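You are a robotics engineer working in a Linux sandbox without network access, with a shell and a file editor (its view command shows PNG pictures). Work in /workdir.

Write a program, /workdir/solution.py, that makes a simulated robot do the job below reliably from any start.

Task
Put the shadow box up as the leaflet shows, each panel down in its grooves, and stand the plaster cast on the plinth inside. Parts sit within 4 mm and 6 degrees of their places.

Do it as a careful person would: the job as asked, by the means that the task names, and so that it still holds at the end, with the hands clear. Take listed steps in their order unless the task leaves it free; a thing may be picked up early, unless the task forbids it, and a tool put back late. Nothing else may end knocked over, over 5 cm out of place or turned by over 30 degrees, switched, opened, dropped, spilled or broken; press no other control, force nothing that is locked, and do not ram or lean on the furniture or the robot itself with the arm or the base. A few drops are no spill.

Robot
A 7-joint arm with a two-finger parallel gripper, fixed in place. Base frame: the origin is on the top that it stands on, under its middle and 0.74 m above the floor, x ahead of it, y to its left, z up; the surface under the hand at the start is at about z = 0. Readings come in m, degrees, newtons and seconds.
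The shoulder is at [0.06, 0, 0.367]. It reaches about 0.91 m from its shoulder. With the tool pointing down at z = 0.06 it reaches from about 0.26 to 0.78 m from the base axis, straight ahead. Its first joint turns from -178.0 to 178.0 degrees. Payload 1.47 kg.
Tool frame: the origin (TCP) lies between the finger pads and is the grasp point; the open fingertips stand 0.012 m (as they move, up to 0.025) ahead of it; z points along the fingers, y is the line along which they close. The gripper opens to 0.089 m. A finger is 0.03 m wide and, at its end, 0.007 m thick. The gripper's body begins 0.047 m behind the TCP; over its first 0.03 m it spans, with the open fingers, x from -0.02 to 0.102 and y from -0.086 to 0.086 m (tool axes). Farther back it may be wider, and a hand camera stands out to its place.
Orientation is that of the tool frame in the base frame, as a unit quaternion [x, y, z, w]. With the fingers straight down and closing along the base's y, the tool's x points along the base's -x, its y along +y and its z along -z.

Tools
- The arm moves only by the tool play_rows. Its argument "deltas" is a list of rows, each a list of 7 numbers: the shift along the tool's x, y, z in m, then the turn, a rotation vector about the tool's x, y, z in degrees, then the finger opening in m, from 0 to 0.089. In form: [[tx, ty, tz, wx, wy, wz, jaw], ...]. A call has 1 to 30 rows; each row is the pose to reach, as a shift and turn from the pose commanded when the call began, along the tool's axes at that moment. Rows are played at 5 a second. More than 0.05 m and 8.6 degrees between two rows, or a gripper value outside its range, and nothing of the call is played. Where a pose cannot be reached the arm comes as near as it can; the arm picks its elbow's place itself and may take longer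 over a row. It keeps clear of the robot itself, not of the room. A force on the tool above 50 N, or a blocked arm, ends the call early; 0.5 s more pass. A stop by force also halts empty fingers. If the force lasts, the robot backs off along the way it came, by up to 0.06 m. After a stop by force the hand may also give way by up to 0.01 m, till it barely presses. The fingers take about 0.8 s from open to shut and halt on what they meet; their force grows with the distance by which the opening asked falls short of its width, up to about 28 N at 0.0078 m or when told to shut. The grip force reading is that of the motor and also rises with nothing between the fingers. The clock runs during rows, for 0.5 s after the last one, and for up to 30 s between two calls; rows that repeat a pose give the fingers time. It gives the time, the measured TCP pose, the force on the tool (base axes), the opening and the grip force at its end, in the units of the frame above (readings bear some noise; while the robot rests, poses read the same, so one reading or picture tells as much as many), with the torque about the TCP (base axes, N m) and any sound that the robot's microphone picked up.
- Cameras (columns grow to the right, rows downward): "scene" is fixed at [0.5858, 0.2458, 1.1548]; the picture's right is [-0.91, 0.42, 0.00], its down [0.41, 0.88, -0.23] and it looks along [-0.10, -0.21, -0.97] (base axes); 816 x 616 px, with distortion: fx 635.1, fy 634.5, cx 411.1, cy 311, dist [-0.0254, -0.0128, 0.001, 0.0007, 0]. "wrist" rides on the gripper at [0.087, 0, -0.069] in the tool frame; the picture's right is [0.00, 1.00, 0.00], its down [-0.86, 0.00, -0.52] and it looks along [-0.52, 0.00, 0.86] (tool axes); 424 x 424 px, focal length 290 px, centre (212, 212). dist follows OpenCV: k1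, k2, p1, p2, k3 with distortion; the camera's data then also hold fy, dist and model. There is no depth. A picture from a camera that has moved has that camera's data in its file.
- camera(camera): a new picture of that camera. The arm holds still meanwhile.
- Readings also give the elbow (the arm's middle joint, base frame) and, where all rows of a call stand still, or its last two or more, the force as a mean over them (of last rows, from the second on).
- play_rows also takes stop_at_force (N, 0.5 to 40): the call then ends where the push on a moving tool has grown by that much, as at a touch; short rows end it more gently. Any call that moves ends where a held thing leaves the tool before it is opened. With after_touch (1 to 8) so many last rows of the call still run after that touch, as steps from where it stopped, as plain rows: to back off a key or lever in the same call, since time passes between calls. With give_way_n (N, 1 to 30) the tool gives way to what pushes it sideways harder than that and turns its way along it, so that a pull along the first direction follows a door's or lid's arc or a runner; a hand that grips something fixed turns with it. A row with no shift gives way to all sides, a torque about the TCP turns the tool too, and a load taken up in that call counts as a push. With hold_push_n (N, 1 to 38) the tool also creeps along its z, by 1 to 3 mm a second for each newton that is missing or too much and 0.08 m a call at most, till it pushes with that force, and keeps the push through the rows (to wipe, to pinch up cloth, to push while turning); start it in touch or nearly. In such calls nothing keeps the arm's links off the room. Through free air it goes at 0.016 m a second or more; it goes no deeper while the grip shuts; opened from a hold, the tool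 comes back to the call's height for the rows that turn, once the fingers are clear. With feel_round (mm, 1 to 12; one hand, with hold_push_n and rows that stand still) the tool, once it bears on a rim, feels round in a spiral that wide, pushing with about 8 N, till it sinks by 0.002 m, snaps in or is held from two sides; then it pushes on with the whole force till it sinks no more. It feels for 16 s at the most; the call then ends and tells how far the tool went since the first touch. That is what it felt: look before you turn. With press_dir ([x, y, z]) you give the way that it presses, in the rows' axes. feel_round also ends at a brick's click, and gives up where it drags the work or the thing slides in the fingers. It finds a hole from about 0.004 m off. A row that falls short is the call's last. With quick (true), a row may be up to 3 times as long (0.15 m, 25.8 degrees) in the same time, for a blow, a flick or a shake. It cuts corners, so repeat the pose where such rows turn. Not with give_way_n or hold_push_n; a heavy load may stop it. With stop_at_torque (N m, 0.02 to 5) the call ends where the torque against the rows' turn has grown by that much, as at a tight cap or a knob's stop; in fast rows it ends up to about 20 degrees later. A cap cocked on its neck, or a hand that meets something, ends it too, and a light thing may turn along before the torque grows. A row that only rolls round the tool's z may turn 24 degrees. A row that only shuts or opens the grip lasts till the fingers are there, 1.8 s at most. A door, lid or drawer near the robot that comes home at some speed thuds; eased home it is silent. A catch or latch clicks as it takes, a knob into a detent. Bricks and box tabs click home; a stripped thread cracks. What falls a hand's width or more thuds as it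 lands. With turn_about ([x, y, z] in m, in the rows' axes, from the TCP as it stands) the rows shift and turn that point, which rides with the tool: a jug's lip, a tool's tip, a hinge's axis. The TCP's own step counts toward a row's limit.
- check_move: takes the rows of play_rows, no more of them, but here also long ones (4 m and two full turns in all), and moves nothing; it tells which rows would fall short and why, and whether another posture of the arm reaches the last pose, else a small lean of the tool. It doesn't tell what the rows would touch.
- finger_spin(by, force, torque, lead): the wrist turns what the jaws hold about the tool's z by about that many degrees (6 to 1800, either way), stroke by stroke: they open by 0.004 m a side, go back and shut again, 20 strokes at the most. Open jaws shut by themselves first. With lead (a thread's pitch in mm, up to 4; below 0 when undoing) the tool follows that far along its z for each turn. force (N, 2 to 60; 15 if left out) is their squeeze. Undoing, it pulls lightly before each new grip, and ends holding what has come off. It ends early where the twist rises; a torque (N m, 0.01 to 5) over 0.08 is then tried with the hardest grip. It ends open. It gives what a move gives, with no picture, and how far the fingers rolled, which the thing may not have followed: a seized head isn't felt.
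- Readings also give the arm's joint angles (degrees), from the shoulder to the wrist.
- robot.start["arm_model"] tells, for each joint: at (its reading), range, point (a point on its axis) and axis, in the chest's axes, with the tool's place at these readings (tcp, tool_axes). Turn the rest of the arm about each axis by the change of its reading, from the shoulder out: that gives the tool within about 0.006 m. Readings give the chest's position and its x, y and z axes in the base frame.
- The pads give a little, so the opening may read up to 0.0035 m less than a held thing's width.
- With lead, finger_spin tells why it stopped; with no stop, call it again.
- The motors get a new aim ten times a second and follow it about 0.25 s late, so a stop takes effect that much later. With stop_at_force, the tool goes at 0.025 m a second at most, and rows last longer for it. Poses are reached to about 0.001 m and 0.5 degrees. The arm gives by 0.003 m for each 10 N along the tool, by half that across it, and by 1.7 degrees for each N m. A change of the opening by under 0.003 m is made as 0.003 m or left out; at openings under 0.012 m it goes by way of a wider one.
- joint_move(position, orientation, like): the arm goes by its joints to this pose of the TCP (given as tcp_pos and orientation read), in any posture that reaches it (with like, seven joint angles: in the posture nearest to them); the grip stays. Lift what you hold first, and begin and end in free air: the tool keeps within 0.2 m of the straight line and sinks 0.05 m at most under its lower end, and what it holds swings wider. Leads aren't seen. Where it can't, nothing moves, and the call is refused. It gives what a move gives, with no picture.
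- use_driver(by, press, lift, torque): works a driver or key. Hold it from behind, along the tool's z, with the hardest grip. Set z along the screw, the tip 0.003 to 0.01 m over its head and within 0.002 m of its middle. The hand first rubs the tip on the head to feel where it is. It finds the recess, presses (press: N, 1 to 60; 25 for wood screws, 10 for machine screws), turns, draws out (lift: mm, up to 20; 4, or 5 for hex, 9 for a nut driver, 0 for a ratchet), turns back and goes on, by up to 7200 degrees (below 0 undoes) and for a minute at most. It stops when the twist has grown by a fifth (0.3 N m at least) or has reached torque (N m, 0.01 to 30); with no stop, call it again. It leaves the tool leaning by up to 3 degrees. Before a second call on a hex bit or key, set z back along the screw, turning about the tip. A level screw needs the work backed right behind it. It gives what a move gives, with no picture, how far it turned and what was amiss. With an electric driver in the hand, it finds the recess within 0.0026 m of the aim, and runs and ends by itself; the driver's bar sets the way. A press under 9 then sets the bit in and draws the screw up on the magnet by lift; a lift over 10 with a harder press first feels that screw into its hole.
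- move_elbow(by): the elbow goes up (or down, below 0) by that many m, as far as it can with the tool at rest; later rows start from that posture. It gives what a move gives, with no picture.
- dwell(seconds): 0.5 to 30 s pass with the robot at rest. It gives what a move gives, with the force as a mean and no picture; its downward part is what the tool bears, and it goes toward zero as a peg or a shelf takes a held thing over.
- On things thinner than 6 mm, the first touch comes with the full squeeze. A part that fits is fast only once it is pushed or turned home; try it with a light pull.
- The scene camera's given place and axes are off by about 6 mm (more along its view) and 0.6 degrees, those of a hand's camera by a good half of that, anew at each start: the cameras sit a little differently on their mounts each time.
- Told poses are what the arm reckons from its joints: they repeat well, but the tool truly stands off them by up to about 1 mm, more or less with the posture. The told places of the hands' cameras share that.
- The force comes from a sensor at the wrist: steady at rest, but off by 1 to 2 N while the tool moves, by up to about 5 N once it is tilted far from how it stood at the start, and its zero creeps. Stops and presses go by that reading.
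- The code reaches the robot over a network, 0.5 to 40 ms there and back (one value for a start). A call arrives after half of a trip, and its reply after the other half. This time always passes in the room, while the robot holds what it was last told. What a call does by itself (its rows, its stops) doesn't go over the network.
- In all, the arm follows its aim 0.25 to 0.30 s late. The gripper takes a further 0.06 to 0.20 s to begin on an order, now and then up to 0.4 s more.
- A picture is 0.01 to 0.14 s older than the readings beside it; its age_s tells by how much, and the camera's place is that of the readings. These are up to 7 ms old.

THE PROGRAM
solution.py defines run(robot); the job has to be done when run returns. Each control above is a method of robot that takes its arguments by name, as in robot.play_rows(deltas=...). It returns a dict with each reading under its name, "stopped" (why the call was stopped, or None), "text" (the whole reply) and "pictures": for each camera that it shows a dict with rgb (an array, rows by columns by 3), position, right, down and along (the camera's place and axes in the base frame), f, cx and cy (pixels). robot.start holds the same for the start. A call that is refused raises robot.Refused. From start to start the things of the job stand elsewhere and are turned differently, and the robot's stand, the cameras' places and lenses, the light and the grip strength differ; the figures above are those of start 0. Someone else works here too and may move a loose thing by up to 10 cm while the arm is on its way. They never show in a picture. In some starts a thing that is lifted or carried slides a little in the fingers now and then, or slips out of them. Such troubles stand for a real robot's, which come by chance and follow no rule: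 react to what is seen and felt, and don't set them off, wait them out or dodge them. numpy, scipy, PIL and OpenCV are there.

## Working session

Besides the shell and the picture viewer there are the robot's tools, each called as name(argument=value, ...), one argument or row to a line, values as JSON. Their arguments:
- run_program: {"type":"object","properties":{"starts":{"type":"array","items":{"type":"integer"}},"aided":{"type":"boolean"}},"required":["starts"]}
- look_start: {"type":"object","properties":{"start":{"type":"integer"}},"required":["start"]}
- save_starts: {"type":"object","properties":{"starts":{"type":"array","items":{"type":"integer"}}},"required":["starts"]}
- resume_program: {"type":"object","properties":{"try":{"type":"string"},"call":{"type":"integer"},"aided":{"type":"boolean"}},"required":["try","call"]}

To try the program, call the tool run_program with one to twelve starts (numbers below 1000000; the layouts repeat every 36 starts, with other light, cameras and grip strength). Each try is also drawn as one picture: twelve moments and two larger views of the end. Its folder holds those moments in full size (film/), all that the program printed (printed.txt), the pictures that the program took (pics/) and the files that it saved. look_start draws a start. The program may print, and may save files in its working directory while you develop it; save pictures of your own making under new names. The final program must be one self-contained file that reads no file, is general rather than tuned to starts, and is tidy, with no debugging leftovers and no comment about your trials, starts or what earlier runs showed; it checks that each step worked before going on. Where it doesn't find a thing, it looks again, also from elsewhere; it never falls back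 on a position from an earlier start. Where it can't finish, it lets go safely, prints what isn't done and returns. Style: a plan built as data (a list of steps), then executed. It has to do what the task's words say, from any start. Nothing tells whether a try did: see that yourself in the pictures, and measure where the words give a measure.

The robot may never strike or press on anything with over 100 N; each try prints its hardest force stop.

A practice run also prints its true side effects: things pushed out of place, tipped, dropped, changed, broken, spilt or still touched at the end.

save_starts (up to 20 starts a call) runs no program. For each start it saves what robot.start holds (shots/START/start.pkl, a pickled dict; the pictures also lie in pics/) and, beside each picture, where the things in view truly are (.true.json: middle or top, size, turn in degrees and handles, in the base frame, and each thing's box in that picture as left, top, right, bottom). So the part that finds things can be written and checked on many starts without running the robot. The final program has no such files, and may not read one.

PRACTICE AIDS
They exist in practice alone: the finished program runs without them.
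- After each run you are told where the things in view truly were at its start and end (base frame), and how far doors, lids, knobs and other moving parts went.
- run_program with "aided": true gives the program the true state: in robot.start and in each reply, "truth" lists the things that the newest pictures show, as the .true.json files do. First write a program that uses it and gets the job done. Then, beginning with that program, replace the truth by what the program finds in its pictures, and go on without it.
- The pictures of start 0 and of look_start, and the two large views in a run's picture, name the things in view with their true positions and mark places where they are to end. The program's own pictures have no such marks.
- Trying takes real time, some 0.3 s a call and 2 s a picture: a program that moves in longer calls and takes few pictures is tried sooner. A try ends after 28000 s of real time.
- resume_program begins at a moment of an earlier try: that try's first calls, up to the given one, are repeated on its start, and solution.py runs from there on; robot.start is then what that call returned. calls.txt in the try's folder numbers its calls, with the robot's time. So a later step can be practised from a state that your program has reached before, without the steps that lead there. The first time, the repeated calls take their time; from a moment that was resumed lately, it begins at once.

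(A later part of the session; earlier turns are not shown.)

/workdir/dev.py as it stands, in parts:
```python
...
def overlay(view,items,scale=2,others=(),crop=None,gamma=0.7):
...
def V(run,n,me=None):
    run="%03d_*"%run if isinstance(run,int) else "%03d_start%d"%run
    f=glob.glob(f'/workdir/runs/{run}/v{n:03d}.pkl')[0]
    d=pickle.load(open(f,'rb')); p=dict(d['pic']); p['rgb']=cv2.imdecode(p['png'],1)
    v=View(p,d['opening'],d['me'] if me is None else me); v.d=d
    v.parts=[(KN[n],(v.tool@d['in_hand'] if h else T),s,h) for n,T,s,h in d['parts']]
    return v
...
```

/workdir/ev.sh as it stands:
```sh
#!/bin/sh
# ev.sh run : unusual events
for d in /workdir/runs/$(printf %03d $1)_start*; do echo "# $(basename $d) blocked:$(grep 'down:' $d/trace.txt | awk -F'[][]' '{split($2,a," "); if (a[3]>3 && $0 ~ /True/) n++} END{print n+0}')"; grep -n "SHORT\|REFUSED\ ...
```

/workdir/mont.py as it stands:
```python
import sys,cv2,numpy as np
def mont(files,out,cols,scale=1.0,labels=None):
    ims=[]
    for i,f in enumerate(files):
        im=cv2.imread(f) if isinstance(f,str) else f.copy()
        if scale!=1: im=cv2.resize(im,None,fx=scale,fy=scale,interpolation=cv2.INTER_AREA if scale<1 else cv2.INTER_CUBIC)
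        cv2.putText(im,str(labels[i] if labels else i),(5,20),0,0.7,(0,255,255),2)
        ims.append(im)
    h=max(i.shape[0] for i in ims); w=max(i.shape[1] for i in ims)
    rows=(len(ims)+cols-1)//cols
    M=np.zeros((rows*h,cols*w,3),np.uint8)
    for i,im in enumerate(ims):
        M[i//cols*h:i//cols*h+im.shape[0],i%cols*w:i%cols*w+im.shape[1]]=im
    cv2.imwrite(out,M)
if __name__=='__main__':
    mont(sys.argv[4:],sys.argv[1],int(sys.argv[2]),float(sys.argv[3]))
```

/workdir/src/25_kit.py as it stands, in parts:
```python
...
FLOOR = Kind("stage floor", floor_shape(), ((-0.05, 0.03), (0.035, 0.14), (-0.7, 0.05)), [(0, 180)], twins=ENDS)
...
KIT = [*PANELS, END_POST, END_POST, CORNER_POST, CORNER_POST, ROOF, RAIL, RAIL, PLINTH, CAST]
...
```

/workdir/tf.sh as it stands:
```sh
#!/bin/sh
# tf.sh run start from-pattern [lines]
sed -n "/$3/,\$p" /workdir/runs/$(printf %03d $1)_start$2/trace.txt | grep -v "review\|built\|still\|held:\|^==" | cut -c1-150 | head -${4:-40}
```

```bash
cd /workdir && ./ev.sh 53; ./tf.sh 53 354 "== plinth" 75; ./tf.sh 53 349 "== white" 22
```

```text
# 053_start349 blocked:0
160:white panel: the white panel isn't where it was
# 053_start350 blocked:0
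96:  t229 v31 LOST: time_s: 228.6; tcp_pos: [0.4635, 0.0217, 0.0596]; orientation: [1.0, 0
97:plinth: the plinth slipped out of the fingers
177:  t407 v53 SLID: True [-0.69 0.21 8.05 0.05 4.11 0.04]
# 053_start351 blocked:0
53:  t131 v18 LOST: time_s: 131.1; tcp_pos: [0.3627, -0.2328, 0.27]; orientation: [-0.43, 
54:back right post: the corner post slipped out of the fingers
90:  t187 v27 LOST: time_s: 186.9; tcp_pos: [0.4083, -0.5518, 0.2106]; orientation: [0.904
91:front left post: the end post slipped out of the fingers
197:  t405 v56 SLID: True [ 4.88 0.28 21.25 0.02 1.86 -0.07]
274:  t594 v79 LOST: time_s: 594.3; tcp_pos: [0.3494, -0.3955, 0.1705]; orientation: [0.01
275:roof shade: the roof shade slipped out of the fingers
# 053_start352 blocked:0
# 053_start353 blocked:0
38:  t93 v14 LOST: time_s: 93.0; tcp_pos: [0.3364, -0.5936, 0.2102]; orientation: [-0.162,
39:back left post: the corner post slipped out of the fingers
167:  t364 v49 SLID: True [-2.3 -0.18 7.8 -0.01 2.68 0.05]
# 053_start354 blocked:22
157:plinth: the plinth doesn't go into its place
291:  t605 v78 WIDER: share 0.51 sup 216 [-1.43 0.23 -0.01 0. 0.01 2.3 ]
297:  t613 v79 WIDER: share 0.51 sup 216 [-1.27 0.31 -0.01 0. 0.01 2.21]
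  t210 v28 choose: 3.6837 [ 3.75 -1. 3.49 -21.55 -163.69 -2.84] 0.0740 True
  t220 v29 pick: share 0.68 sup 134 [ 0.73 -1.52 -1.4 2.31 -4.36 -4.8 ]
  t222 v30 pick: share 0.65 sup 280 [-0.21 -0.18 1.12 -1.7 3.26 0.01]
  t228 v30 grip: 0.0575 [0.2, 0.1, 0.4]
  t229 v30 lift: 0.0575 0.5000
  t236 v31 ways: 20 [20, 20, 20, 22, 20, 20, -37, 20, -33, -40, -44, -47]
  t236 v31 slid: share 0.54 sup 150 [ 0.49 -0.5 0.03 1.09 0.71 -0.98] 22
  t241 v31 down: [0.11 0.28 6.82] [-0.2, -1.1, -0.7] True
  t244 v32 ways: -1 [28, 28, 28, 27, 28, -22, 25, 27, -28, -37, -42, -44]
  t244 v32 slid: share 0.59 sup 151 [-0.35 -0.1 1.41 -0.21 0.01 1.07] 28
  t249 v32 down: [-0.12  0.81  8.5 ] [-0.1, -0.7, 0.4] True
  t251 v33 ways: 21 [21, 21, 21, 20, 19, 20, -37, 21, -30, -42, -44, -45]
  t251 v33 slid: share 0.54 sup 151 [ 0.07 -0.02 -0.22 -0.07 0.07 -0.02] 21
  t256 v33 down: [0.23 0.41 7.09] [0.3, -0.6, -0.3] True
  t258 v34 ways: 4 [29, 30, 31, 30, 30, -28, 28, 28, -27, -38, -42, -43]
  t258 v34 slid: share 0.60 sup 150 [-0.31 -0.14 1.18 -0.46 -0.06 1.39] 31
  t263 v34 down: [0.63 0.93 8.84] [0.0, 0.2, 0.6] True
  t265 v35 ways: 22 [26, 27, 26, 26, 26, 25, -27, 26, -27, -37, -42, -47]
  t265 v35 slid: share 0.58 sup 150 [ 0.14 -0.01 -0.53 -0.08 -0. 0.32] 27
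  t270 v35 down: [0.47 1.02 8.2 ] [-0.1, -0.1, 0.6] True
  t272 v36 ways: 27 [27, 27, 26, 27, 25, 24, -27, 25, -26, -37, -43, -45]
  t272 v36 slid: share 0.58 sup 150 [-0.01 -0.01 0.08 0.01 0.04 0. ] 27
  t278 v36 down: [0.2  0.71 8.35] [-0.2, -0.5, 0.2] True
  t280 v37 ways: 29 [29, 28, 28, 28, 27, 27, -25, 27, -26, -33, -42, -45]
  t280 v37 slid: share 0.60 sup 150 [ 0.02 0.01 -0.03 0.02 -0.07 0. ] 29
  t285 v37 down: [0.4  1.2  8.93] [0.2, 0.2, 0.4] True
  t287 v38 ways: 21 [28, 27, 28, 27, 27, -25, 8, 27, -26, -39, -44, -47]
  t287 v38 slid: share 0.58 sup 150 [ 0.16 0. -0.63 0. 0.06 0. ] 28
  t292 v38 down: [0.08 1.22 8.92] [0.2, 0.4, 0.3] True
  t294 v39 ways: 26 [33, 31, 30, 32, 30, 30, 31, 30, -23, -34, -41, -46]
  t294 v39 slid: share 0.62 sup 149 [ 0.15 0.01 -0.6 -0.01 0.06 -0. ] 33
  t299 v39 down: [-0.02  0.9   7.71] [-0.1, -0.4, -0.4] True
  t301 v40 ways: 21 [26, 26, 26, 25, 26, 3, -25, 25, -26, -37, -43, -48]
  t301 v40 slid: share 0.57 sup 150 [-0.13 -0. 0.56 0.02 -0.01 0. ] 26
  t306 v40 down: [0.47 1.39 8.98] [0.1, 0.0, 0.3] True
  t308 v41 ways: 26 [33, 33, 33, 34, 33, 31, -18, 33, -23, -36, -42, -43]
  t308 v41 slid: share 0.62 sup 150 [ 0.13 0.04 -0.61 0.07 -0. -0.87] 34
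  t314 v41 down: [0.15 0.83 8.9 ] [0.4, 0.5, 0.7] True
  t316 v42 ways: 21 [26, 27, 27, 25, 24, -29, 25, 25, -28, -36, -43, -47]
  t316 v42 slid: share 0.58 sup 150 [ 0.17 -0.01 -0.59 -0.03 -0.05 0.82] 27
  t320 v42 down: [-0.24  1.36  8.68] [0.2, 0.3, 0.5] True
plinth: the plinth doesn't go into its place
  t322 v42 berth: 2.2910 [486.97 85.52 21.4 0. 0. -20. ] 256
  t329 v42 set down: [-0.49 -1.27  0.13]
  t342 v45 find: plinth 1.9897 [487.57 86.73 22.03 2.74 -5.36 -2.64]
  t342 v45    fit: share 0.69 sup 120 [487.53 88.75 23.41 -0.07 -4.32 -2.75]
  t342 v45 choose: 3.5848 [ 3.36 -1.94 3.49 -42.81 -159.78 -5.64] 0.0740 True
  t356 v46 pick: share 0.65 sup 238 [-0.46 -1.8 0.35 1.1 2.76 0.39]
  t359 v47 pick: share 0.62 sup 399 [ 0.15 -0.33 -1.2 -1.13 1.37 0. ]
  t364 v47 grip: 0.0575 [0.0, 0.2, 0.9]
  t365 v47 lift: 0.0575 0.5000
  t370 v48 ways: 31 [31, 30, 31, 31, 31, 11, -19, 31, -20, -38, -40, -44]
  t370 v48 slid: share 0.61 sup 151 [-0.53 -0.78 0.19 -0.02 0.04 -0.03] 31
  t376 v48 down: [ 0.24  0.02 -0.53] [-0.7, 0.2, 0.4] True
  t379 v49 pick: share 0.60 sup 116 [ 0.85 0.91 -2.3 0.04 0.31 -0. ]
  t379 v49 choose: 1.4326 [ 0. 0. -38. 90. 155.88 0. ] 0.0615 True
  t386 v50 pick: share 0.91 sup 104 [-1.54 -1.06 0.97 -0.09 1.1 -0.01]
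  t388 v51 pick: share 0.83 sup 251 [-0.12 0.3 0.44 0.21 -0.03 -0. ]
  t394 v51 grip: 0.0448 [0.0, 0.3, 0.5]
  t395 v51 lift: 0.0448 0.8000
  t401 v52 ways: 38 [38, 38, 37, 37, 37, 37, 37, 38, -24, -48, -54, -51]
  t401 v52 slid: share 0.67 sup 143 [ 0.32 -0.81 -0.31 -0.19 -0.27 0. ] 38
  t401 v52 plinth: share 0.59 sup 91 [0.01 0.11]
  t407 v52 down: [0.33 0.25 0.35] [0.2, 0.5, 0.5] True
  t410 v53 pick: share 0.85 sup 121 [ 0.03 0.51 -0.3 -0.03 -0.14 -0. ]
  t410 v53 choose: 0.0166 [ 48. 0. -30. 180. 0. 0.] 0.0280 True
  t416 v54 pick: share 0.48 sup 171 [ 0.31 -1.47 0.03 -0.94 0.03 -0.39]
  t418 v55 pick: share 0.50 sup 347 [ 0.09 0.16 0.02 -0.3 0.02 0.03]
  t424 v55 grip: 0.0041 [-1.3, 1.9, 0.5]
  t425 v55 lift: 0.0041 0.9000
  t432 v56 ways: 46 [46, 46, 36, 46, 39, 35, 46, 37, 37, 21, 20, 9]
  t432 v56 slid: share 0.75 sup 131 [ 0.24 -0.75 -0.38 -0.1 0.16 -0.16] 46
  t446 v56 down: [ 0.26  0.33 -0.43] [-0.3, 0.6, 1.3] True
  t449 v57 pick: share 0.49 sup 143 [-0. -0.35 -0. 0.03 -0. 0.37]
  t449 v57 choose: 0.0421 [ 10. 0. -30. 180. 0. 0.] 0.0280 True
  t350 v45 choose: 1.4296 [-25. 0. -30. 0. 180. 0.] 0.0280 True
  t355 v46 pick: share 0.62 sup 129 [-0.48 0.11 0.02 0.25 -0.04 -0.33]
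  t358 v47 pick: share 0.61 sup 279 [-0.12 1.19 0.02 -0.32 -0.04 0.43]
  t363 v47 grip: 0.0039 [-0.6, 0.5, 0.2]
  t365 v47 lift: 0.0039 0.4000
  t368 v48 ways: 50 [54, 54, 42, 50, 52, 50, 20, 51, 50, 42, 26, 18]
  t368 v48 slid: share 0.83 sup 125 [ 0.88 1.04 -0.54 0.19 -0.08 -0.03] 54
  t382 v48 down: [0.38 0.12 0.62] [-1.2, -0.2, 1.4] True
  t385 v49 pick: share 0.30 sup 62 [ 0.04 -2.36 -0.01 0.9 -0. 0.78]
white panel: the white panel isn't where it was
  t391 v52 find: white panel 1.4671 [ 324.09 -116.08 170.68 -0.52 -0.55 1.06]
  t391 v52    fit: share 0.80 sup 96 [ 322.55 -117.77 170.52 0.18 -0.58 1.13]
  t391 v52 choose: 0.7227 [ 10. 0. -30. 180. 0. 0.] 0.0280 True
  t412 v53 pick: share 0.64 sup 197 [-5.61 0.24 -0.03 0.05 -0.07 -0.03]
  t414 v53 choose: 0.0021 [ 0. 0. 17. 180. 0. 0.] 0.0360 True
  t421 v54 pick: share 0.97 sup 175 [ 0.18 -0.1 -1.41 -0.49 0.3 -0.03]
  t423 v55 pick: share 0.90 sup 362 [ 0.15 -0.16 0.08 -0.49 -0.03 -0.02]
  t428 v56 grip: 0.0240 [-0.5, -0.1, 0.3]
  t429 v56 lift: 0.0240 0.4000
  t434 v57 ways: 66 [66, 61, 66, 28, 21, 54, 62, 66, 65, 3, -13, -14]
  t434 v57 slid: share 0.82 sup 156 [-0.73 0.91 -0.09 0.07 -0.02 0.09] 66
  t441 v57 down: [ 0.65 -0.31 -0.49] [-0.4, -0.2, 0.6] True
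```

```bash
cd /workdir && sed -n '/== plinth/,/== plaster/p' runs/053_start354/trace.txt | grep "built\|held" | cut -c1-100; sed -n 285,300p runs/053_start354/trace.txt | cut -c1-120; python - <<'EOF'
from dev import *
ims=[]
for n in (31,36,48):
    v=V((53,354),n); w=V((53,354),n+1)
    ims.append(overlay(v,[(k.shape,T) for k,T,s,h in v.parts if k in KIT or k is FLOOR],scale=1.6,others=[(k.shape,T) for k,T,s,h in v.parts]))
cv2.imwrite('o.png',np.hstack(ims))
EOF
```

```text
  t236 v31 held: share 0.53 sup 151 [ 0.49 -0.62 0.02 0.66 0.7 0.15]
  t236 v31 built: share 0.58 sup 195 [ 1.05 0.43 -0.1 -0.02 -0.01 -0.05]
  t244 v32 held: share 0.39 sup 150 [ 0.93 -0.13 0.14 0.03 1.67 0.01]
  t244 v32 built: share 0.70 sup 181 [ 0.36 0.66 -0.05 -0.01 0. -0.08]
  t251 v33 held: share 0.54 sup 150 [-0.03 -0. -0.1 -0.06 -0.08 -0.03]
  t251 v33 built: share 0.57 sup 184 [ 0.69 0.68 -0.1 -0.02 -0.01 -0.01]
  t258 v34 held: share 0.43 sup 150 [ 0.66 -0.06 0.17 -0.02 1.35 0.02]
  t258 v34 built: share 0.65 sup 182 [ 0.81 0.53 -0.09 -0.02 -0. -0.05]
  t265 v35 held: share 0.54 sup 150 [-0.08 0.05 -0.23 0.01 -0.39 -0.02]
  t265 v35 built: share 0.63 sup 187 [ 0.58 0.35 -0.09 -0.02 -0.01 -0.04]
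  t272 v36 held: share 0.58 sup 149 [ 0.02 -0.01 0.03 0.01 0.09 0. ]
  t272 v36 built: share 0.64 sup 189 [ 0.59 0.34 -0.09 -0.02 -0. -0.03]
  t280 v37 held: share 0.60 sup 150 [ 0.01 0.01 -0.03 0.02 -0.07 0. ]
  t280 v37 built: share 0.63 sup 185 [ 0.81 0.25 -0.1 -0.02 -0.01 -0.03]
  t287 v38 held: share 0.54 sup 149 [-0.12 0.03 -0.26 -0.03 -0.41 -0.03]
  t287 v38 built: share 0.64 sup 190 [ 0.7 0.42 -0.09 -0.02 -0. -0.05]
  t294 v39 held: share 0.57 sup 149 [-0.1 0.03 -0.27 -0.03 -0.36 -0.03]
  t294 v39 built: share 0.70 sup 189 [ 0.41 0.22 -0.05 -0.01 0. -0.09]
  t301 v40 held: share 0.54 sup 149 [ 0.14 -0.02 0.23 0.07 0.35 0.04]
  t301 v40 built: share 0.65 sup 184 [ 0.52 0.55 -0.09 -0.02 -0.01 -0.03]
  t308 v41 held: share 0.57 sup 149 [-0.14 0.02 -0.28 -0.08 -0.4 -0.05]
  t308 v41 built: share 0.67 sup 190 [ 0.55 0.59 -0.08 -0.02 -0. -0.04]
  t316 v42 held: share 0.54 sup 149 [-0.09 0.06 -0.23 0.06 -0.47 -0. ]
  t316 v42 built: share 0.62 sup 187 [ 0.59 0.28 -0.1 -0.02 -0.01 -0.05]
  t370 v48 held: share 0.61 sup 151 [-0.54 -0.78 0.18 -0.02 0.04 -0.03]
  t370 v48 built: share 0.62 sup 195 [ 0.89 0.66 -0.1 -0.02 -0. -0.1 ]
  t598 v77 built: share 0.51 sup 215 [-0.67 0.18 -0.02 0. 0.01 0.5 ]
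  t603 v77 down: [ 0.93 -0.32 19.44] [0.5, 0.3, 1.6] True
  t605 v78 held: share 0.81 sup 121 [ 1.55 -0.02 0.22 -0.06 -0.22 -0. ]
  t605 v78 ways: 50 [60, 60, 54, 45, 28, 34, 37, 56, 2, -7, -11, -44]
  t605 v78 slid: share 0.89 sup 123 [ 0.04 0.03 0.87 0.11 -0.03 0. ] 60
  t605 v78 built: share 0.49 sup 217 [-1.06 0.2 -0.02 0. 0.01 0.57]
  t605 v78 WIDER: share 0.51 sup 216 [-1.43 0.23 -0.01 0. 0.01 2.3 ]
  t611 v78 down: [ 0.35 -0.08 19.08] [0.3, 0.3, 0.8] True
  t613 v79 held: share 0.75 sup 113 [ 3.45 -0.06 0.15 -0.09 -0.67 0.02]
  t613 v79 ways: 40 [61, 61, 61, 46, 28, 33, 36, 61, 3, -7, -11, -43]
  t613 v79 slid: share 0.90 sup 123 [ 0.06 -0.04 1.24 -0.15 -0.03 0.01] 61
  t613 v79 built: share 0.50 sup 218 [-0.93 0.27 -0.03 0. 0.01 0.61]
  t613 v79 WIDER: share 0.51 sup 216 [-1.27 0.31 -0.01 0. 0.01 2.21]
  t619 v79 down: [ 0.34 -0.44 19.21] [0.2, 0.5, 0.8] True
  t621 v80 held: share 0.80 sup 121 [ 1.72 -0.03 0.26 -0.07 -0.18 -0.01]
  t621 v80 ways: 49 [62, 62, 55, 58, 27, 55, 36, 57, 0, -5, -9, -40]
```

View /workdir/o.png

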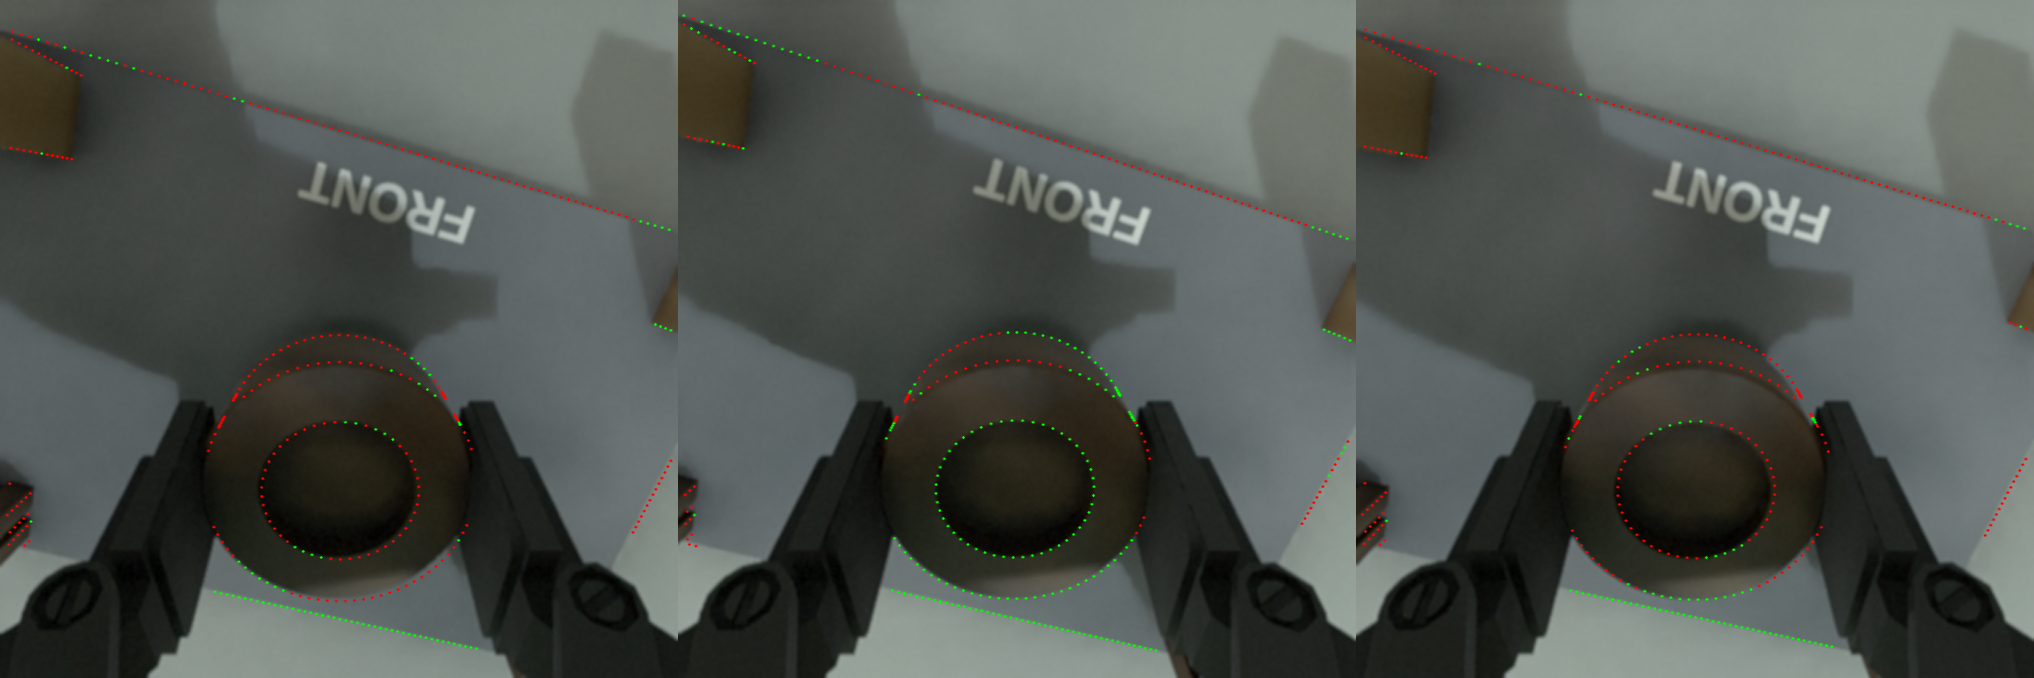

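run_program(
  starts=[355,356,357,358,359,360],
)

```text
start 355: the program ran to its end; ended at 716 s after 451 calls; force stops 0; side effects: none; picture: runs/054_start355/film.png
truly, at the start (base frame, m): stage floor middle [0.325, -0.244, 0.014], turned 60.0 degrees; corner post middle [0.451, -0.668, 0.099], turned 86.0 degrees; corner post middle [0.322, -0.66, 0.099], turned 86.0 degrees; end post middle [0.387, -0.664, 0.099], turned 86.0 degrees; end post middle [0.257, -0.656, 0.099], turned 86.0 degrees; back panel middle [0.315, 0.155, 0.083], turned -178.0 degrees; side panel middle [0.318, 0.065, 0.083], turned -178.0 degrees; side panel middle [0.322, -0.025, 0.083], turned -178.0 degrees; tie rail middle [0.259, -0.602, 0.011], turned -14.0 degrees; tie rail middle [0.359, -0.545, 0.011], turned 176.0 degrees; roof shade middle [0.344, -0.467, 0.017], turned 176.0 degrees; turning plinth middle [0.521, -0.018, 0.016], turned -28.0 degrees; plaster cast middle [0.232, 0.275, 0.023], turned -174.0 degrees; parts board middle [0.358, 0.069, 0.014], turned 92.0 degrees
truly, at the end (base frame, m): stage floor middle [0.325, -0.244, 0.014], turned 60.0 degrees; corner post middle [0.317, -0.113, 0.096], turned -30.0 degrees; corner post middle [0.208, -0.304, 0.096], turned 60.0 degrees; end post middle [0.442, -0.185, 0.096], turned -120.0 degrees; end post middle [0.332, -0.376, 0.096], turned -120.0 degrees; back panel middle [0.262, -0.209, 0.093], turned 60.0 degrees; side panel middle [0.271, -0.34, 0.093], turned -30.0 degrees; side panel middle [0.381, -0.149, 0.093], turned 150.0 degrees; tie rail middle [0.38, -0.148, 0.173], turned 150.0 degrees; tie rail middle [0.27, -0.339, 0.173], turned -30.0 degrees; roof shade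 middle [0.277, -0.216, 0.181], turned 60.0 degrees; turning plinth middle [0.336, -0.251, 0.029], turned -63.0 degrees; plaster cast middle [0.337, -0.25, 0.08], turned -106.0 degrees; leaflet middle [0.024, -0.468, 0.133], turned 101.0 degrees
back left post: the corner post doesn't go into its place
roof shade: the roof shade slipped out of the fingers
roof shade: the roof shade slipped out of the fingers

start 356: the program ran to its end; ended at 523 s after 304 calls; force stops 0; side effects: none; picture: runs/054_start356/film.png
truly, at the start (base frame, m): stage floor middle [0.379, -0.229, 0.014], turned 88.0 degrees; corner post middle [0.457, -0.629, 0.099], turned 90.0 degrees; corner post middle [0.327, -0.629, 0.099], turned 90.0 degrees; end post middle [0.392, -0.629, 0.099], turned 90.0 degrees; end post middle [0.262, -0.628, 0.099], turned 90.0 degrees; back panel middle [0.324, 0.153, 0.083], turned 180.0 degrees; side panel middle [0.324, 0.063, 0.083], turned 180.0 degrees; side panel middle [0.323, -0.027, 0.083], turned 180.0 degrees; tie rail middle [0.518, -0.412, 0.005], turned -93.0 degrees; tie rail middle [0.28, -0.533, 0.011], turned -30.0 degrees; roof shade middle [0.338, -0.435, 0.017], turned 180.0 degrees; turning plinth middle [0.453, -0.014, 0.017], turned -46.0 degrees; plaster cast middle [0.494, 0.115, 0.052], turned 52.0 degrees; parts board middle [0.364, 0.065, 0.014], turned 90.0 degrees
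truly, at the end (base frame, m): stage floor middle [0.379, -0.229, 0.014], turned 88.0 degrees; corner post middle [0.311, -0.117, 0.096], turned -3.0 degrees; corner post middle [0.302, -0.336, 0.096], turned 88.0 degrees; end post middle [0.455, -0.123, 0.096], turned -92.0 degrees; end post middle [0.446, -0.343, 0.096], turned -93.0 degrees; back panel middle [0.306, -0.227, 0.093], turned -92.0 degrees; side panel middle [0.374, -0.339, 0.093], turned 178.0 degrees; side panel middle [0.384, -0.12, 0.093], turned 178.0 degrees; tie rail middle [0.383, -0.12, 0.173], turned 178.0 degrees; tie rail middle [0.374, -0.34, 0.173], turned -3.0 degrees; roof shade middle [0.322, -0.228, 0.181], turned 87.0 degrees; turning plinth middle [0.391, -0.23, 0.029], turned 161.0 degrees; plaster cast middle [0.391, -0.23, 0.08], turned 136.0 degrees; parts board middle [0.364, 0.065, 0.014], turned 90.0 degrees

start 357: the program ran to its end; ended at 403 s after 229 calls; force stops 0; side effects: none; picture: runs/054_start357/film.png
truly, at the start (base frame, m): stage floor middle [0.387, -0.206, 0.014], turned 180.0 degrees; corner post middle [0.492, -0.647, 0.099], turned 91.0 degrees; corner post middle [0.362, -0.649, 0.099], turned 91.0 degrees; end post middle [0.427, -0.648, 0.099], turned 91.0 degrees; end post middle [0.297, -0.65, 0.099], turned 91.0 degrees; back panel middle [0.314, 0.199, 0.083], turned -175.0 degrees; side panel middle [0.322, 0.109, 0.083], turned -175.0 degrees; side panel middle [0.329, 0.019, 0.083], turned -175.0 degrees; tie rail middle [0.391, -0.587, 0.011], turned -179.0 degrees; tie rail middle [0.21, -0.493, 0.01], turned -83.0 degrees; roof shade middle [0.368, -0.455, 0.017], turned -179.0 degrees; turning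 plinth middle [0.443, 0.035, 0.017], turned -163.0 degrees; plaster cast middle [0.296, 0.16, 0.052], turned -177.0 degrees; parts board middle [0.361, 0.114, 0.014], turned 95.0 degrees
truly, at the end (base frame, m): stage floor middle [0.387, -0.206, 0.014], turned 180.0 degrees; corner post middle [0.493, -0.746, 0.019], turned -89.0 degrees; corner post middle [0.497, -0.279, 0.096], turned 180.0 degrees; end post middle [0.427, -0.648, 0.099], turned 91.0 degrees; end post middle [0.297, -0.65, 0.099], turned 91.0 degrees; back panel middle [0.314, 0.199, 0.083], turned -175.0 degrees; side panel middle [0.322, 0.109, 0.083], turned -175.0 degrees; side panel middle [0.329, 0.019, 0.083], turned -175.0 degrees; tie rail middle [0.391, -0.587, 0.011], turned -179.0 degrees; tie rail middle [0.21, -0.493, 0.01], turned -83.0 degrees; roof shade middle [0.368, -0.455, 0.017], turned -179.0 degrees; turning plinth middle [0.443, 0.035, 0.017], turned -163.0 degrees; plaster cast middle [0.296, 0.16, 0.052], turned -177.0 degrees; parts board middle [0.37, -0.545, 0.011], turned 91.0 degrees; leaflet middle [0.031, -0.475, 0.133], turned 102.0 degrees
back right post: the corner post doesn't go into its place
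back right post: there is no way to take the corner post
back right post: there is no way to take the corner post
back right post: there is no way to take the corner post
back right post: there is no way to take the corner post
back right post: there is no way to take the corner post
back right post: there is no way to take the corner post
back right post: there is no way to take the corner post
back right post: there is no way to take the corner post
back right post: there is no way to take the corner post
stopped: the back right post couldn't be fitted
not done: back right post
not done: front left post
not done: front right post
not done: plinth
not done: plaster cast
not done: back panel
not done: red panel
not done: white panel
not done: left tie rail
not done: right tie rail
not done: roof shade

start 358: the program ran to its end; ended at 549 s after 321 calls; force stops 0; side effects: none; picture: runs/054_start358/film.png
truly, at the start (base frame, m): stage floor middle [0.369, 0.082, 0.014], turned 67.0 degrees; corner post middle [0.789, -0.157, 0.099], turned 121.0 degrees; corner post middle [0.678, -0.224, 0.099], turned 121.0 degrees; end post middle [0.733, -0.19, 0.099], turned 121.0 degrees; end post middle [0.622, -0.257, 0.099], turned 121.0 degrees; back panel middle [0.095, 0.373, 0.083], turned -139.0 degrees; side panel middle [0.154, 0.305, 0.083], turned -139.0 degrees; side panel middle [0.214, 0.237, 0.083], turned -139.0 degrees; tie rail middle [0.615, -0.2, 0.011], turned 30.0 degrees; tie rail middle [0.668, -0.122, 0.011], turned -148.0 degrees; roof shade middle [0.586, -0.052, 0.017], turned -149.0 degrees; turning plinth middle [0.349, 0.352, 0.017], turned 117.0 degrees; plaster cast middle [0.077, 0.302, 0.052], turned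 36.0 degrees; leaflet middle [0.375, -0.351, 0.133], turned 129.0 degrees; parts board middle [0.633, -0.13, 0.011], turned 121.0 degrees
truly, at the end (base frame, m): stage floor middle [0.369, 0.082, 0.014], turned 67.0 degrees; corner post middle [0.347, 0.212, 0.096], turned -23.0 degrees; corner post middle [0.259, 0.01, 0.096], turned 65.0 degrees; end post middle [0.479, 0.155, 0.096], turned -114.0 degrees; end post middle [0.391, -0.047, 0.096], turned -114.0 degrees; back panel middle [0.303, 0.111, 0.093], turned -113.0 degrees; side panel middle [0.326, -0.019, 0.093], turned 157.0 degrees; side panel middle [0.414, 0.184, 0.093], turned -24.0 degrees; tie rail middle [0.412, 0.183, 0.173], turned 157.0 degrees; tie rail middle [0.326, -0.018, 0.173], turned 157.0 degrees; roof shade middle [0.318, 0.105, 0.181], turned 67.0 degrees; turning plinth middle [0.38, 0.077, 0.029], turned -161.0 degrees; plaster cast middle [0.38, 0.077, 0.08], turned 132.0 degrees; parts board middle [0.183, 0.333, 0.014], turned 131.0 degrees
red panel: the red panel has been moved

start 359: the program ran to its end; ended at 524 s after 334 calls; force stops 0; side effects: none; picture: runs/054_start359/film.png
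truly, at the start (base frame, m): stage floor middle [0.352, -0.227, 0.014], turned -105.0 degrees; corner post middle [0.46, -0.627, 0.099], turned 90.0 degrees; corner post middle [0.33, -0.627, 0.099], turned 90.0 degrees; end post middle [0.395, -0.627, 0.099], turned 90.0 degrees; end post middle [0.265, -0.627, 0.099], turned 90.0 degrees; back panel middle [0.315, 0.158, 0.083], turned 180.0 degrees; side panel middle [0.315, 0.068, 0.083], turned 180.0 degrees; side panel middle [0.315, -0.022, 0.083], turned 180.0 degrees; tie rail middle [0.361, -0.565, 0.011], turned 180.0 degrees; tie rail middle [0.519, -0.455, 0.005], turned 87.0 degrees; roof shade middle [0.341, -0.433, 0.017], turned 180.0 degrees; turning plinth middle [0.485, 0.023, 0.017], turned -76.0 degrees; plaster cast middle [0.153, 0.264, 0.023], turned 124.0 degrees; parts board middle [0.341, -0.523, 0.011], turned 90.0 degrees; leaflet middle [-0.003, -0.394, 0.133], turned 85.0 degrees
truly, at the end (base frame, m): stage floor middle [0.352, -0.227, 0.014], turned -105.0 degrees; corner post middle [0.392, -0.353, 0.096], turned 165.0 degrees; corner post middle [0.451, -0.141, 0.096], turned -105.0 degrees; end post middle [0.253, -0.314, 0.096], turned 74.0 degrees; end post middle [0.312, -0.102, 0.096], turned 74.0 degrees; back panel middle [0.421, -0.246, 0.093], turned 74.0 degrees; side panel middle [0.382, -0.122, 0.093], turned 164.0 degrees; side panel middle [0.323, -0.334, 0.093], turned 164.0 degrees; tie rail middle [0.382, -0.122, 0.173], turned 164.0 degrees; tie rail middle [0.323, -0.333, 0.173], turned -16.0 degrees; roof shade middle [0.406, -0.243, 0.181], turned -105.0 degrees; turning plinth middle [0.341, -0.224, 0.029], turned -3.0 degrees; plaster cast middle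 [0.341, -0.224, 0.08], turned 152.0 degrees; parts board middle [0.341, -0.523, 0.011], turned 90.0 degrees

start 360: the program ran to its end; ended at 529 s after 321 calls; force stops 0; side effects: none; picture: runs/054_start360/film.png
truly, at the start (base frame, m): stage floor middle [0.412, 0.066, 0.014], turned 59.0 degrees; corner post middle [0.797, -0.126, 0.099], turned 136.0 degrees; corner post middle [0.707, -0.219, 0.099], turned 136.0 degrees; end post middle [0.752, -0.173, 0.099], turned 136.0 degrees; end post middle [0.661, -0.265, 0.099], turned 136.0 degrees; back panel middle [0.104, 0.353, 0.083], turned -137.0 degrees; side panel middle [0.166, 0.287, 0.083], turned -137.0 degrees; side panel middle [0.227, 0.221, 0.083], turned -137.0 degrees; tie rail middle [0.7, -0.138, 0.011], turned 46.0 degrees; tie rail middle [0.643, -0.115, 0.011], turned -134.0 degrees; roof shade middle [0.575, -0.076, 0.017], turned -134.0 degrees; turning plinth middle [0.35, 0.37, 0.017], turned 143.0 degrees; plaster cast middle [0.222, 0.497, 0.052], turned 5.0 degrees; parts board middle [0.193, 0.316, 0.014], turned 133.0 degrees
truly, at the end (base frame, m): stage floor middle [0.412, 0.066, 0.014], turned 59.0 degrees; corner post middle [0.406, 0.198, 0.096], turned -29.0 degrees; corner post middle [0.293, 0.009, 0.096], turned 59.0 degrees; end post middle [0.53, 0.123, 0.096], turned -121.0 degrees; end post middle [0.417, -0.065, 0.096], turned -121.0 degrees; side panel middle [0.356, -0.029, 0.093], turned 149.0 degrees; side panel middle [0.469, 0.16, 0.093], turned -31.0 degrees; tie rail middle [0.468, 0.161, 0.173], turned 149.0 degrees; tie rail middle [0.355, -0.028, 0.173], turned -31.0 degrees; roof shade middle [0.364, 0.095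, 0.181], turned 59.0 degrees; turning plinth middle [0.422, 0.06, 0.029], turned 3.0 degrees; plaster cast middle [0.422, 0.061, 0.08], turned 65.0 degrees; parts board middle [0.194, 0.315, 0.014], turned 133.0 degrees
left tie rail: the tie rail has been moved
```

```bash
cd /workdir && ./ev.sh 54
```

```text
# 054_start355 blocked:14
46:  t102 v16 WIDER: share 0.35 sup 214 [-0.82 7.02 0.01 0. -0. 0.65]
52:  t109 v17 WIDER: share 0.43 sup 184 [-1.17 7.03 0.01 0. 0. 0.73]
58:  t117 v18 WIDER: share 0.41 sup 171 [-1.29 4.77 -0. -0. -0. 0.24]
64:  t125 v19 WIDER: share 0.34 sup 173 [-1.34 5.98 -0. -0. -0. 0.54]
70:  t133 v20 WIDER: share 0.36 sup 174 [-1.03 5.1 -0. 0. 0. 0.14]
76:  t141 v21 WIDER: share 0.38 sup 174 [-0.75 4.7 0. 0. 0. 0.01]
82:  t148 v22 WIDER: share 0.32 sup 253 [-1.24 7.22 0. 0. 0. 0.13]
88:  t156 v23 WIDER: share 0.31 sup 250 [-1.27 7.67 0. 0. -0. 0.43]
94:  t164 v24 WIDER: share 0.26 sup 240 [-1.04 6.29 0. 0. 0. -0.28]
100:  t172 v25 WIDER: share 0.31 sup 260 [-0.76 6.01 0.01 0. -0. 0.41]
106:  t180 v26 WIDER: share 0.29 sup 231 [-0.76 4.93 0.01 0. 0. -0.04]
108:back left post: the corner post doesn't go into its place
137:  t227 v32 WIDER: share 0.42 sup 167 [-0.94 2.98 0. 0. 0. -0.19]
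143:  t236 v33 WIDER: share 0.34 sup 167 [-3.2 4.65 0. 0. 0. 2.02]
149:  t244 v34 WIDER: share 0.33 sup 167 [-1.09 3.75 -0. -0. -0. -0.41]
155:  t252 v35 WIDER: share 0.42 sup 170 [-1.09 1.87 0.01 0. 0. 0.48]
304:  t612 v78 WIDER: share 0.48 sup 298 [-0.14 0.46 -0.05 0.03 0.01 -0.13]
310:  t620 v79 WIDER: share 0.48 sup 295 [-0.09 0.46 -0.04 0.03 0. -0.18]
322:  t645 v83 LOST: time_s: 645.1; tcp_pos: [0.3685, -0.4691, 0.162]; orientation: [1.0, 
323:roof shade: the roof shade slipped out of the fingers
339:  t674 v89 LOST: time_s: 673.6; tcp_pos: [0.359, -0.4272, 0.2512]; orientation: [0.974
340:roof shade: the roof shade slipped out of the fingers
# 054_start356 blocked:0
143:  t348 v44 SLID: True [ 1.4 0.2 22.08 -0.02 0.13 -0.01]
# 054_start357 blocked:12
112:back right post: the corner post doesn't go into its place
133:back right post: there is no way to take the corner post
152:back right post: there is no way to take the corner post
171:back right post: there is no way to take the corner post
190:back right post: there is no way to take the corner post
209:back right post: there is no way to take the corner post
228:back right post: there is no way to take the corner post
247:back right post: there is no way to take the corner post
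266:back right post: there is no way to take the corner post
285:back right post: there is no way to take the corner post
286:stopped: the back right post couldn't be fitted
287:not done: back right post
288:not done: front left post
289:not done: front right post
290:not done: plinth
291:not done: plaster cast
292:not done: back panel
293:not done: red panel
294:not done: white panel
295:not done: left tie rail
296:not done: right tie rail
297:not done: roof shade
# 054_start358 blocked:1
127:  t314 v39 SLID: True [ 7.78 0.09 33.42 0.06 0.39 -0.01]
142:red panel: the red panel has been moved
# 054_start359 blocked:5
# 054_start360 blocked:1
143:  t336 v44 SLID: True [-1.21 0.24 8.02 -0.02 1.43 -0.06]
174:left tie rail: the tie rail has been moved
```

```bash
cd /workdir && head -5 runs/054_start357/trace.txt | cut -c1-200; sed -n 27,135p runs/054_start357/trace.txt | grep -v "review\|ways" | cut -c1-120
```

```text
  t9 v2 find: stage floor 0.8373 [ 391.66 -206.52 20.34 2.49 -0.4 179.87]
  t27 v6 cal: share 0.71 sup 1502 [-2.29 -2.23 3.29 -0.48 0.11 0.18] [np.float64(0.71), np.float64(0.71), np.float64(0.71), np.float64(0.71), np.float64(0.71), np.float64(0.71), np.float64(0.71), np.f
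  t48 v12 find: leaflet 1.1686 [ -23.35 -485.13 261.23 25.36 -21.09 -76.01]
  t48 v12 find: red panel 1.4437 [321.63 106.68 157.3 1.9 0.65 5.01]
  t48 v12    fit: share 0.52 sup 181 [321.02 104.85 157.02 2.15 0.06 4.5 ]
  t48 v12    fit: share 0.38 sup 21 [291.1 162.06 95.69 2.24 -0. -12.56]
  t48 v12 board: [ 370.85 -544.75 0. 0. 0. 1.3 ] [0.16 0.13]
  t48 v12 board: [361.89 113.62 0. 0. 0. 5.04] [0.16 0.13]
== back left post
  t48 v12 choose: 0.6680 [ 0. 0. -20. 120.95 -120.95 12.71] 0.0400 True
  t84 v13 still: share 0.63 sup 95 [-0.62 -0.26 0.04 0.06 -0.35 0.49]
  t84 v13 pick: share 0.64 sup 96 [-0.69 -0.7 1.4 0.2 -0.48 0.31]
  t86 v14 still: share 0.72 sup 133 [ 0.25 0.19 -0.47 0.07 0.03 -0.16]
  t86 v14 pick: share 0.69 sup 228 [ 0.21 0.55 -1.31 -0.06 0.03 -0.09]
  t92 v14 grip: 0.0240 [0.1, -0.2, 1.4]
  t93 v14 lift: 0.0240 1.1000
  t98 v15 held: share 0.62 sup 175 [-1.69 -0.05 1.16 -0. 0.27 0.32]
  t98 v15 slid: share 0.63 sup 174 [-1.71 -0.04 1.19 0.01 0.28 0.27] 40
  t98 v15 built: share 0.62 sup 161 [ 0.73 -0.16 0. 0. 0. -0.03]
  t105 v15 down: [ 0.27  0.25 -0.49] [-0.3, 0.1, 1.1] True
  t108 v16 pick: share 0.79 sup 106 [-0.49 0.13 0.13 -0.23 0.01 0.19]
== back right post
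  t108 v16 choose: 8.7482 [ 11.31 -0. -18.69 -0. -135. -0. ] 0.0400 True
  t121 v17 still: share 0.82 sup 78 [-0.21 0.21 -0.02 0.16 -0.37 -1.94]
  t121 v17 pick: share 0.84 sup 78 [-0.37 0.24 -0.69 0.25 -0.53 -2.39]
  t123 v18 still: share 0.80 sup 84 [ 0.35 -0.08 -0.19 -0.05 0.08 0.1 ]
  t123 v18 pick: share 0.76 sup 158 [ 0.11 -0.03 -0.72 -0.04 0.01 0.08]
  t129 v18 grip: 0.0240 [-0.4, -0.1, 0.6]
  t130 v18 lift: 0.0240 0.7000
  t136 v19 held: share 0.75 sup 105 [-0.5 -0.19 1.42 -0.3 0.72 -0.39]
  t136 v19 slid: share 0.75 sup 105 [-0.51 -0.19 1.42 -0.3 0.72 -0.39] 37
  t136 v19 built: share 0.56 sup 80 [-0.55 0.93 0. 0. 0. -0.31]
  t141 v19 down: [-0.05 -0.33 12.79] [-0.3, -0.3, 0.6] True
  t144 v20 held: share 0.76 sup 106 [ 0.06 0.04 -0.05 -0.05 -0.02 -0.03]
  t144 v20 slid: share 0.76 sup 106 [ 0.05 0.04 -0.05 -0.05 -0.02 -0.03] 38
  t144 v20 built: share 0.72 sup 83 [-0.34 -0.12 0. 0. 0. 0.02]
  t148 v20 down: [ 0.3   0.22 12.94] [-0.2, 0.1, 0.4] True
  t150 v21 held: share 0.76 sup 106 [ 0.01 0.02 -0.01 0.01 -0.07 -0.01]
  t150 v21 slid: share 0.76 sup 106 [-0.01 0.02 -0.01 0.01 -0.07 -0.01] 39
  t150 v21 built: share 0.75 sup 83 [-0.31 -0.13 0. 0. 0. 0.07]
  t155 v21 down: [ 0.42  0.19 13.05] [-0.2, 0.2, 0.7] True
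  t158 v22 held: share 0.76 sup 106 [ 0.05 0.02 -0.06 -0. -0.1 -0.01]
  t158 v22 slid: share 0.76 sup 106 [ 0.04 0.02 -0.06 -0. -0.1 -0.01] 38
  t158 v22 built: share 0.58 sup 82 [-0.34 -0.17 0. 0. -0. 0.23]
  t162 v22 down: [ 0.71  0.9  12.78] [-0.3, -0.2, 1.3] True
  t165 v23 held: share 0.76 sup 106 [ 0.11 0.05 -0.09 -0.05 -0.02 -0.03]
  t165 v23 slid: share 0.76 sup 106 [ 0.23 0.11 -0.2 -0.16 -0.03 -0.11] 38
  t165 v23 built: share 0.51 sup 82 [-0.42 0.29 -0. 0. -0. 0.51]
  t170 v23 down: [ 0.91  0.47 13.13] [-0.1, 0.2, 0.9] True
  t172 v24 held: share 0.75 sup 106 [ 0.04 -0.05 -0. 0.05 -0.02 0.09]
  t172 v24 slid: share 0.75 sup 107 [ 0.21 0.01 -0.16 -0.19 -0.01 0.08] 37
  t172 v24 built: share 0.73 sup 86 [-0.46 -0.1 0. 0. 0. 0.04]
  t176 v24 down: [ 0.58  0.12 13.45] [-0.1, 0.2, 0.9] True
  t178 v25 held: share 0.74 sup 106 [-0.1 -0.05 0.19 0.13 0.02 0.09]
  t178 v25 slid: share 0.74 sup 107 [ 0.02 -0.04 0.05 -0.06 -0. 0.14] 37
  t178 v25 built: share 0.71 sup 84 [-0.76 -0.53 0. 0. 0. -0.08]
  t184 v25 down: [ 0.97  0.37 13.36] [-0.1, -0.2, 0.6] True
  t186 v26 held: share 0.75 sup 106 [-0.09 -0.01 0.12 0.15 0.04 -0.03]
  t186 v26 slid: share 0.75 sup 106 [-0.1 -0.01 0.12 0.15 0.04 -0.03] 37
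  t186 v26 built: share 0.61 sup 85 [-0.92 0.08 -0. 0. -0. 0.44]
  t190 v26 down: [ 0.85  0.03 13.5 ] [0.1, -0.1, 0.4] True
  t193 v27 held: share 0.74 sup 106 [-0.09 -0.03 0.11 0.14 -0.08 -0. ]
  t193 v27 slid: share 0.74 sup 107 [ 0.04 -0.01 -0.05 -0.03 -0.13 0.03] 37
  t193 v27 built: share 0.75 sup 84 [-0.84 -0.18 0. 0. 0. 0.12]
  t198 v27 down: [ 1.1   0.55 13.43] [-0.2, 0.2, 0.9] True
  t200 v28 held: share 0.74 sup 106 [-0.15 -0.04 0.22 0.21 0.05 -0.02]
  t200 v28 slid: share 0.74 sup 107 [-0.1 -0.09 0.13 0.1 -0.01 0.14] 36
  t200 v28 built: share 0.70 sup 84 [-0.42 -0.11 0. 0. 0. 0.09]
  t206 v28 down: [-0.71  0.36 13.  ] [0.3, 0.1, 0.9] True
  t208 v29 held: share 0.78 sup 105 [ 0.09 0.06 -0.01 0.17 -0.19 -0.22]
  t208 v29 slid: share 0.78 sup 105 [ 0.08 0.06 -0.01 0.17 -0.19 -0.22] 40
  t208 v29 built: share 0.64 sup 82 [-0.54 0.01 0. 0. 0. -0.06]
  t213 v29 down: [ 0.6  -0.18 12.9 ] [-0.3, -0.2, 0.8] True
  t215 v30 held: share 0.77 sup 105 [-0.01 -0.01 0.01 0.07 -0.09 0.04]
  t215 v30 slid: share 0.77 sup 105 [-0.02 -0.01 0.01 0.07 -0.09 0.04] 38
  t215 v30 built: share 0.75 sup 82 [-0.51 -0.13 0. 0. -0. 0.11]
  t220 v30 down: [ 1.21  0.13 13.42] [-0.3, 0.3, 1.0] True
back right post: the corner post doesn't go into its place
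== back right post
  t229 v30 set down: [-9.87  0.36  9.47]
== back right post
  t240 v33 find: corner post 1.5568 [ 493.58 -671.24 28.75 1.87 -118.16 -135.37]
  t240 v33    fit: share 0.84 sup 208 [ 492.62 -668.99 27.77 -84.05 -0.1 1.73]
== back right post
  t240 v33 choose: inf None None None
  t248 v34 still: share 0.72 sup 240 [-0.25 -0.49 -4.13 0.02 0.14 0.06]
  t248 v34 pick: share 0.76 sup 459 [-0.3 -0.35 0.56 -0.28 0.17 0.55]
  t248 v34 choose: inf None None None
back right post: there is no way to take the corner post
== back right post
```

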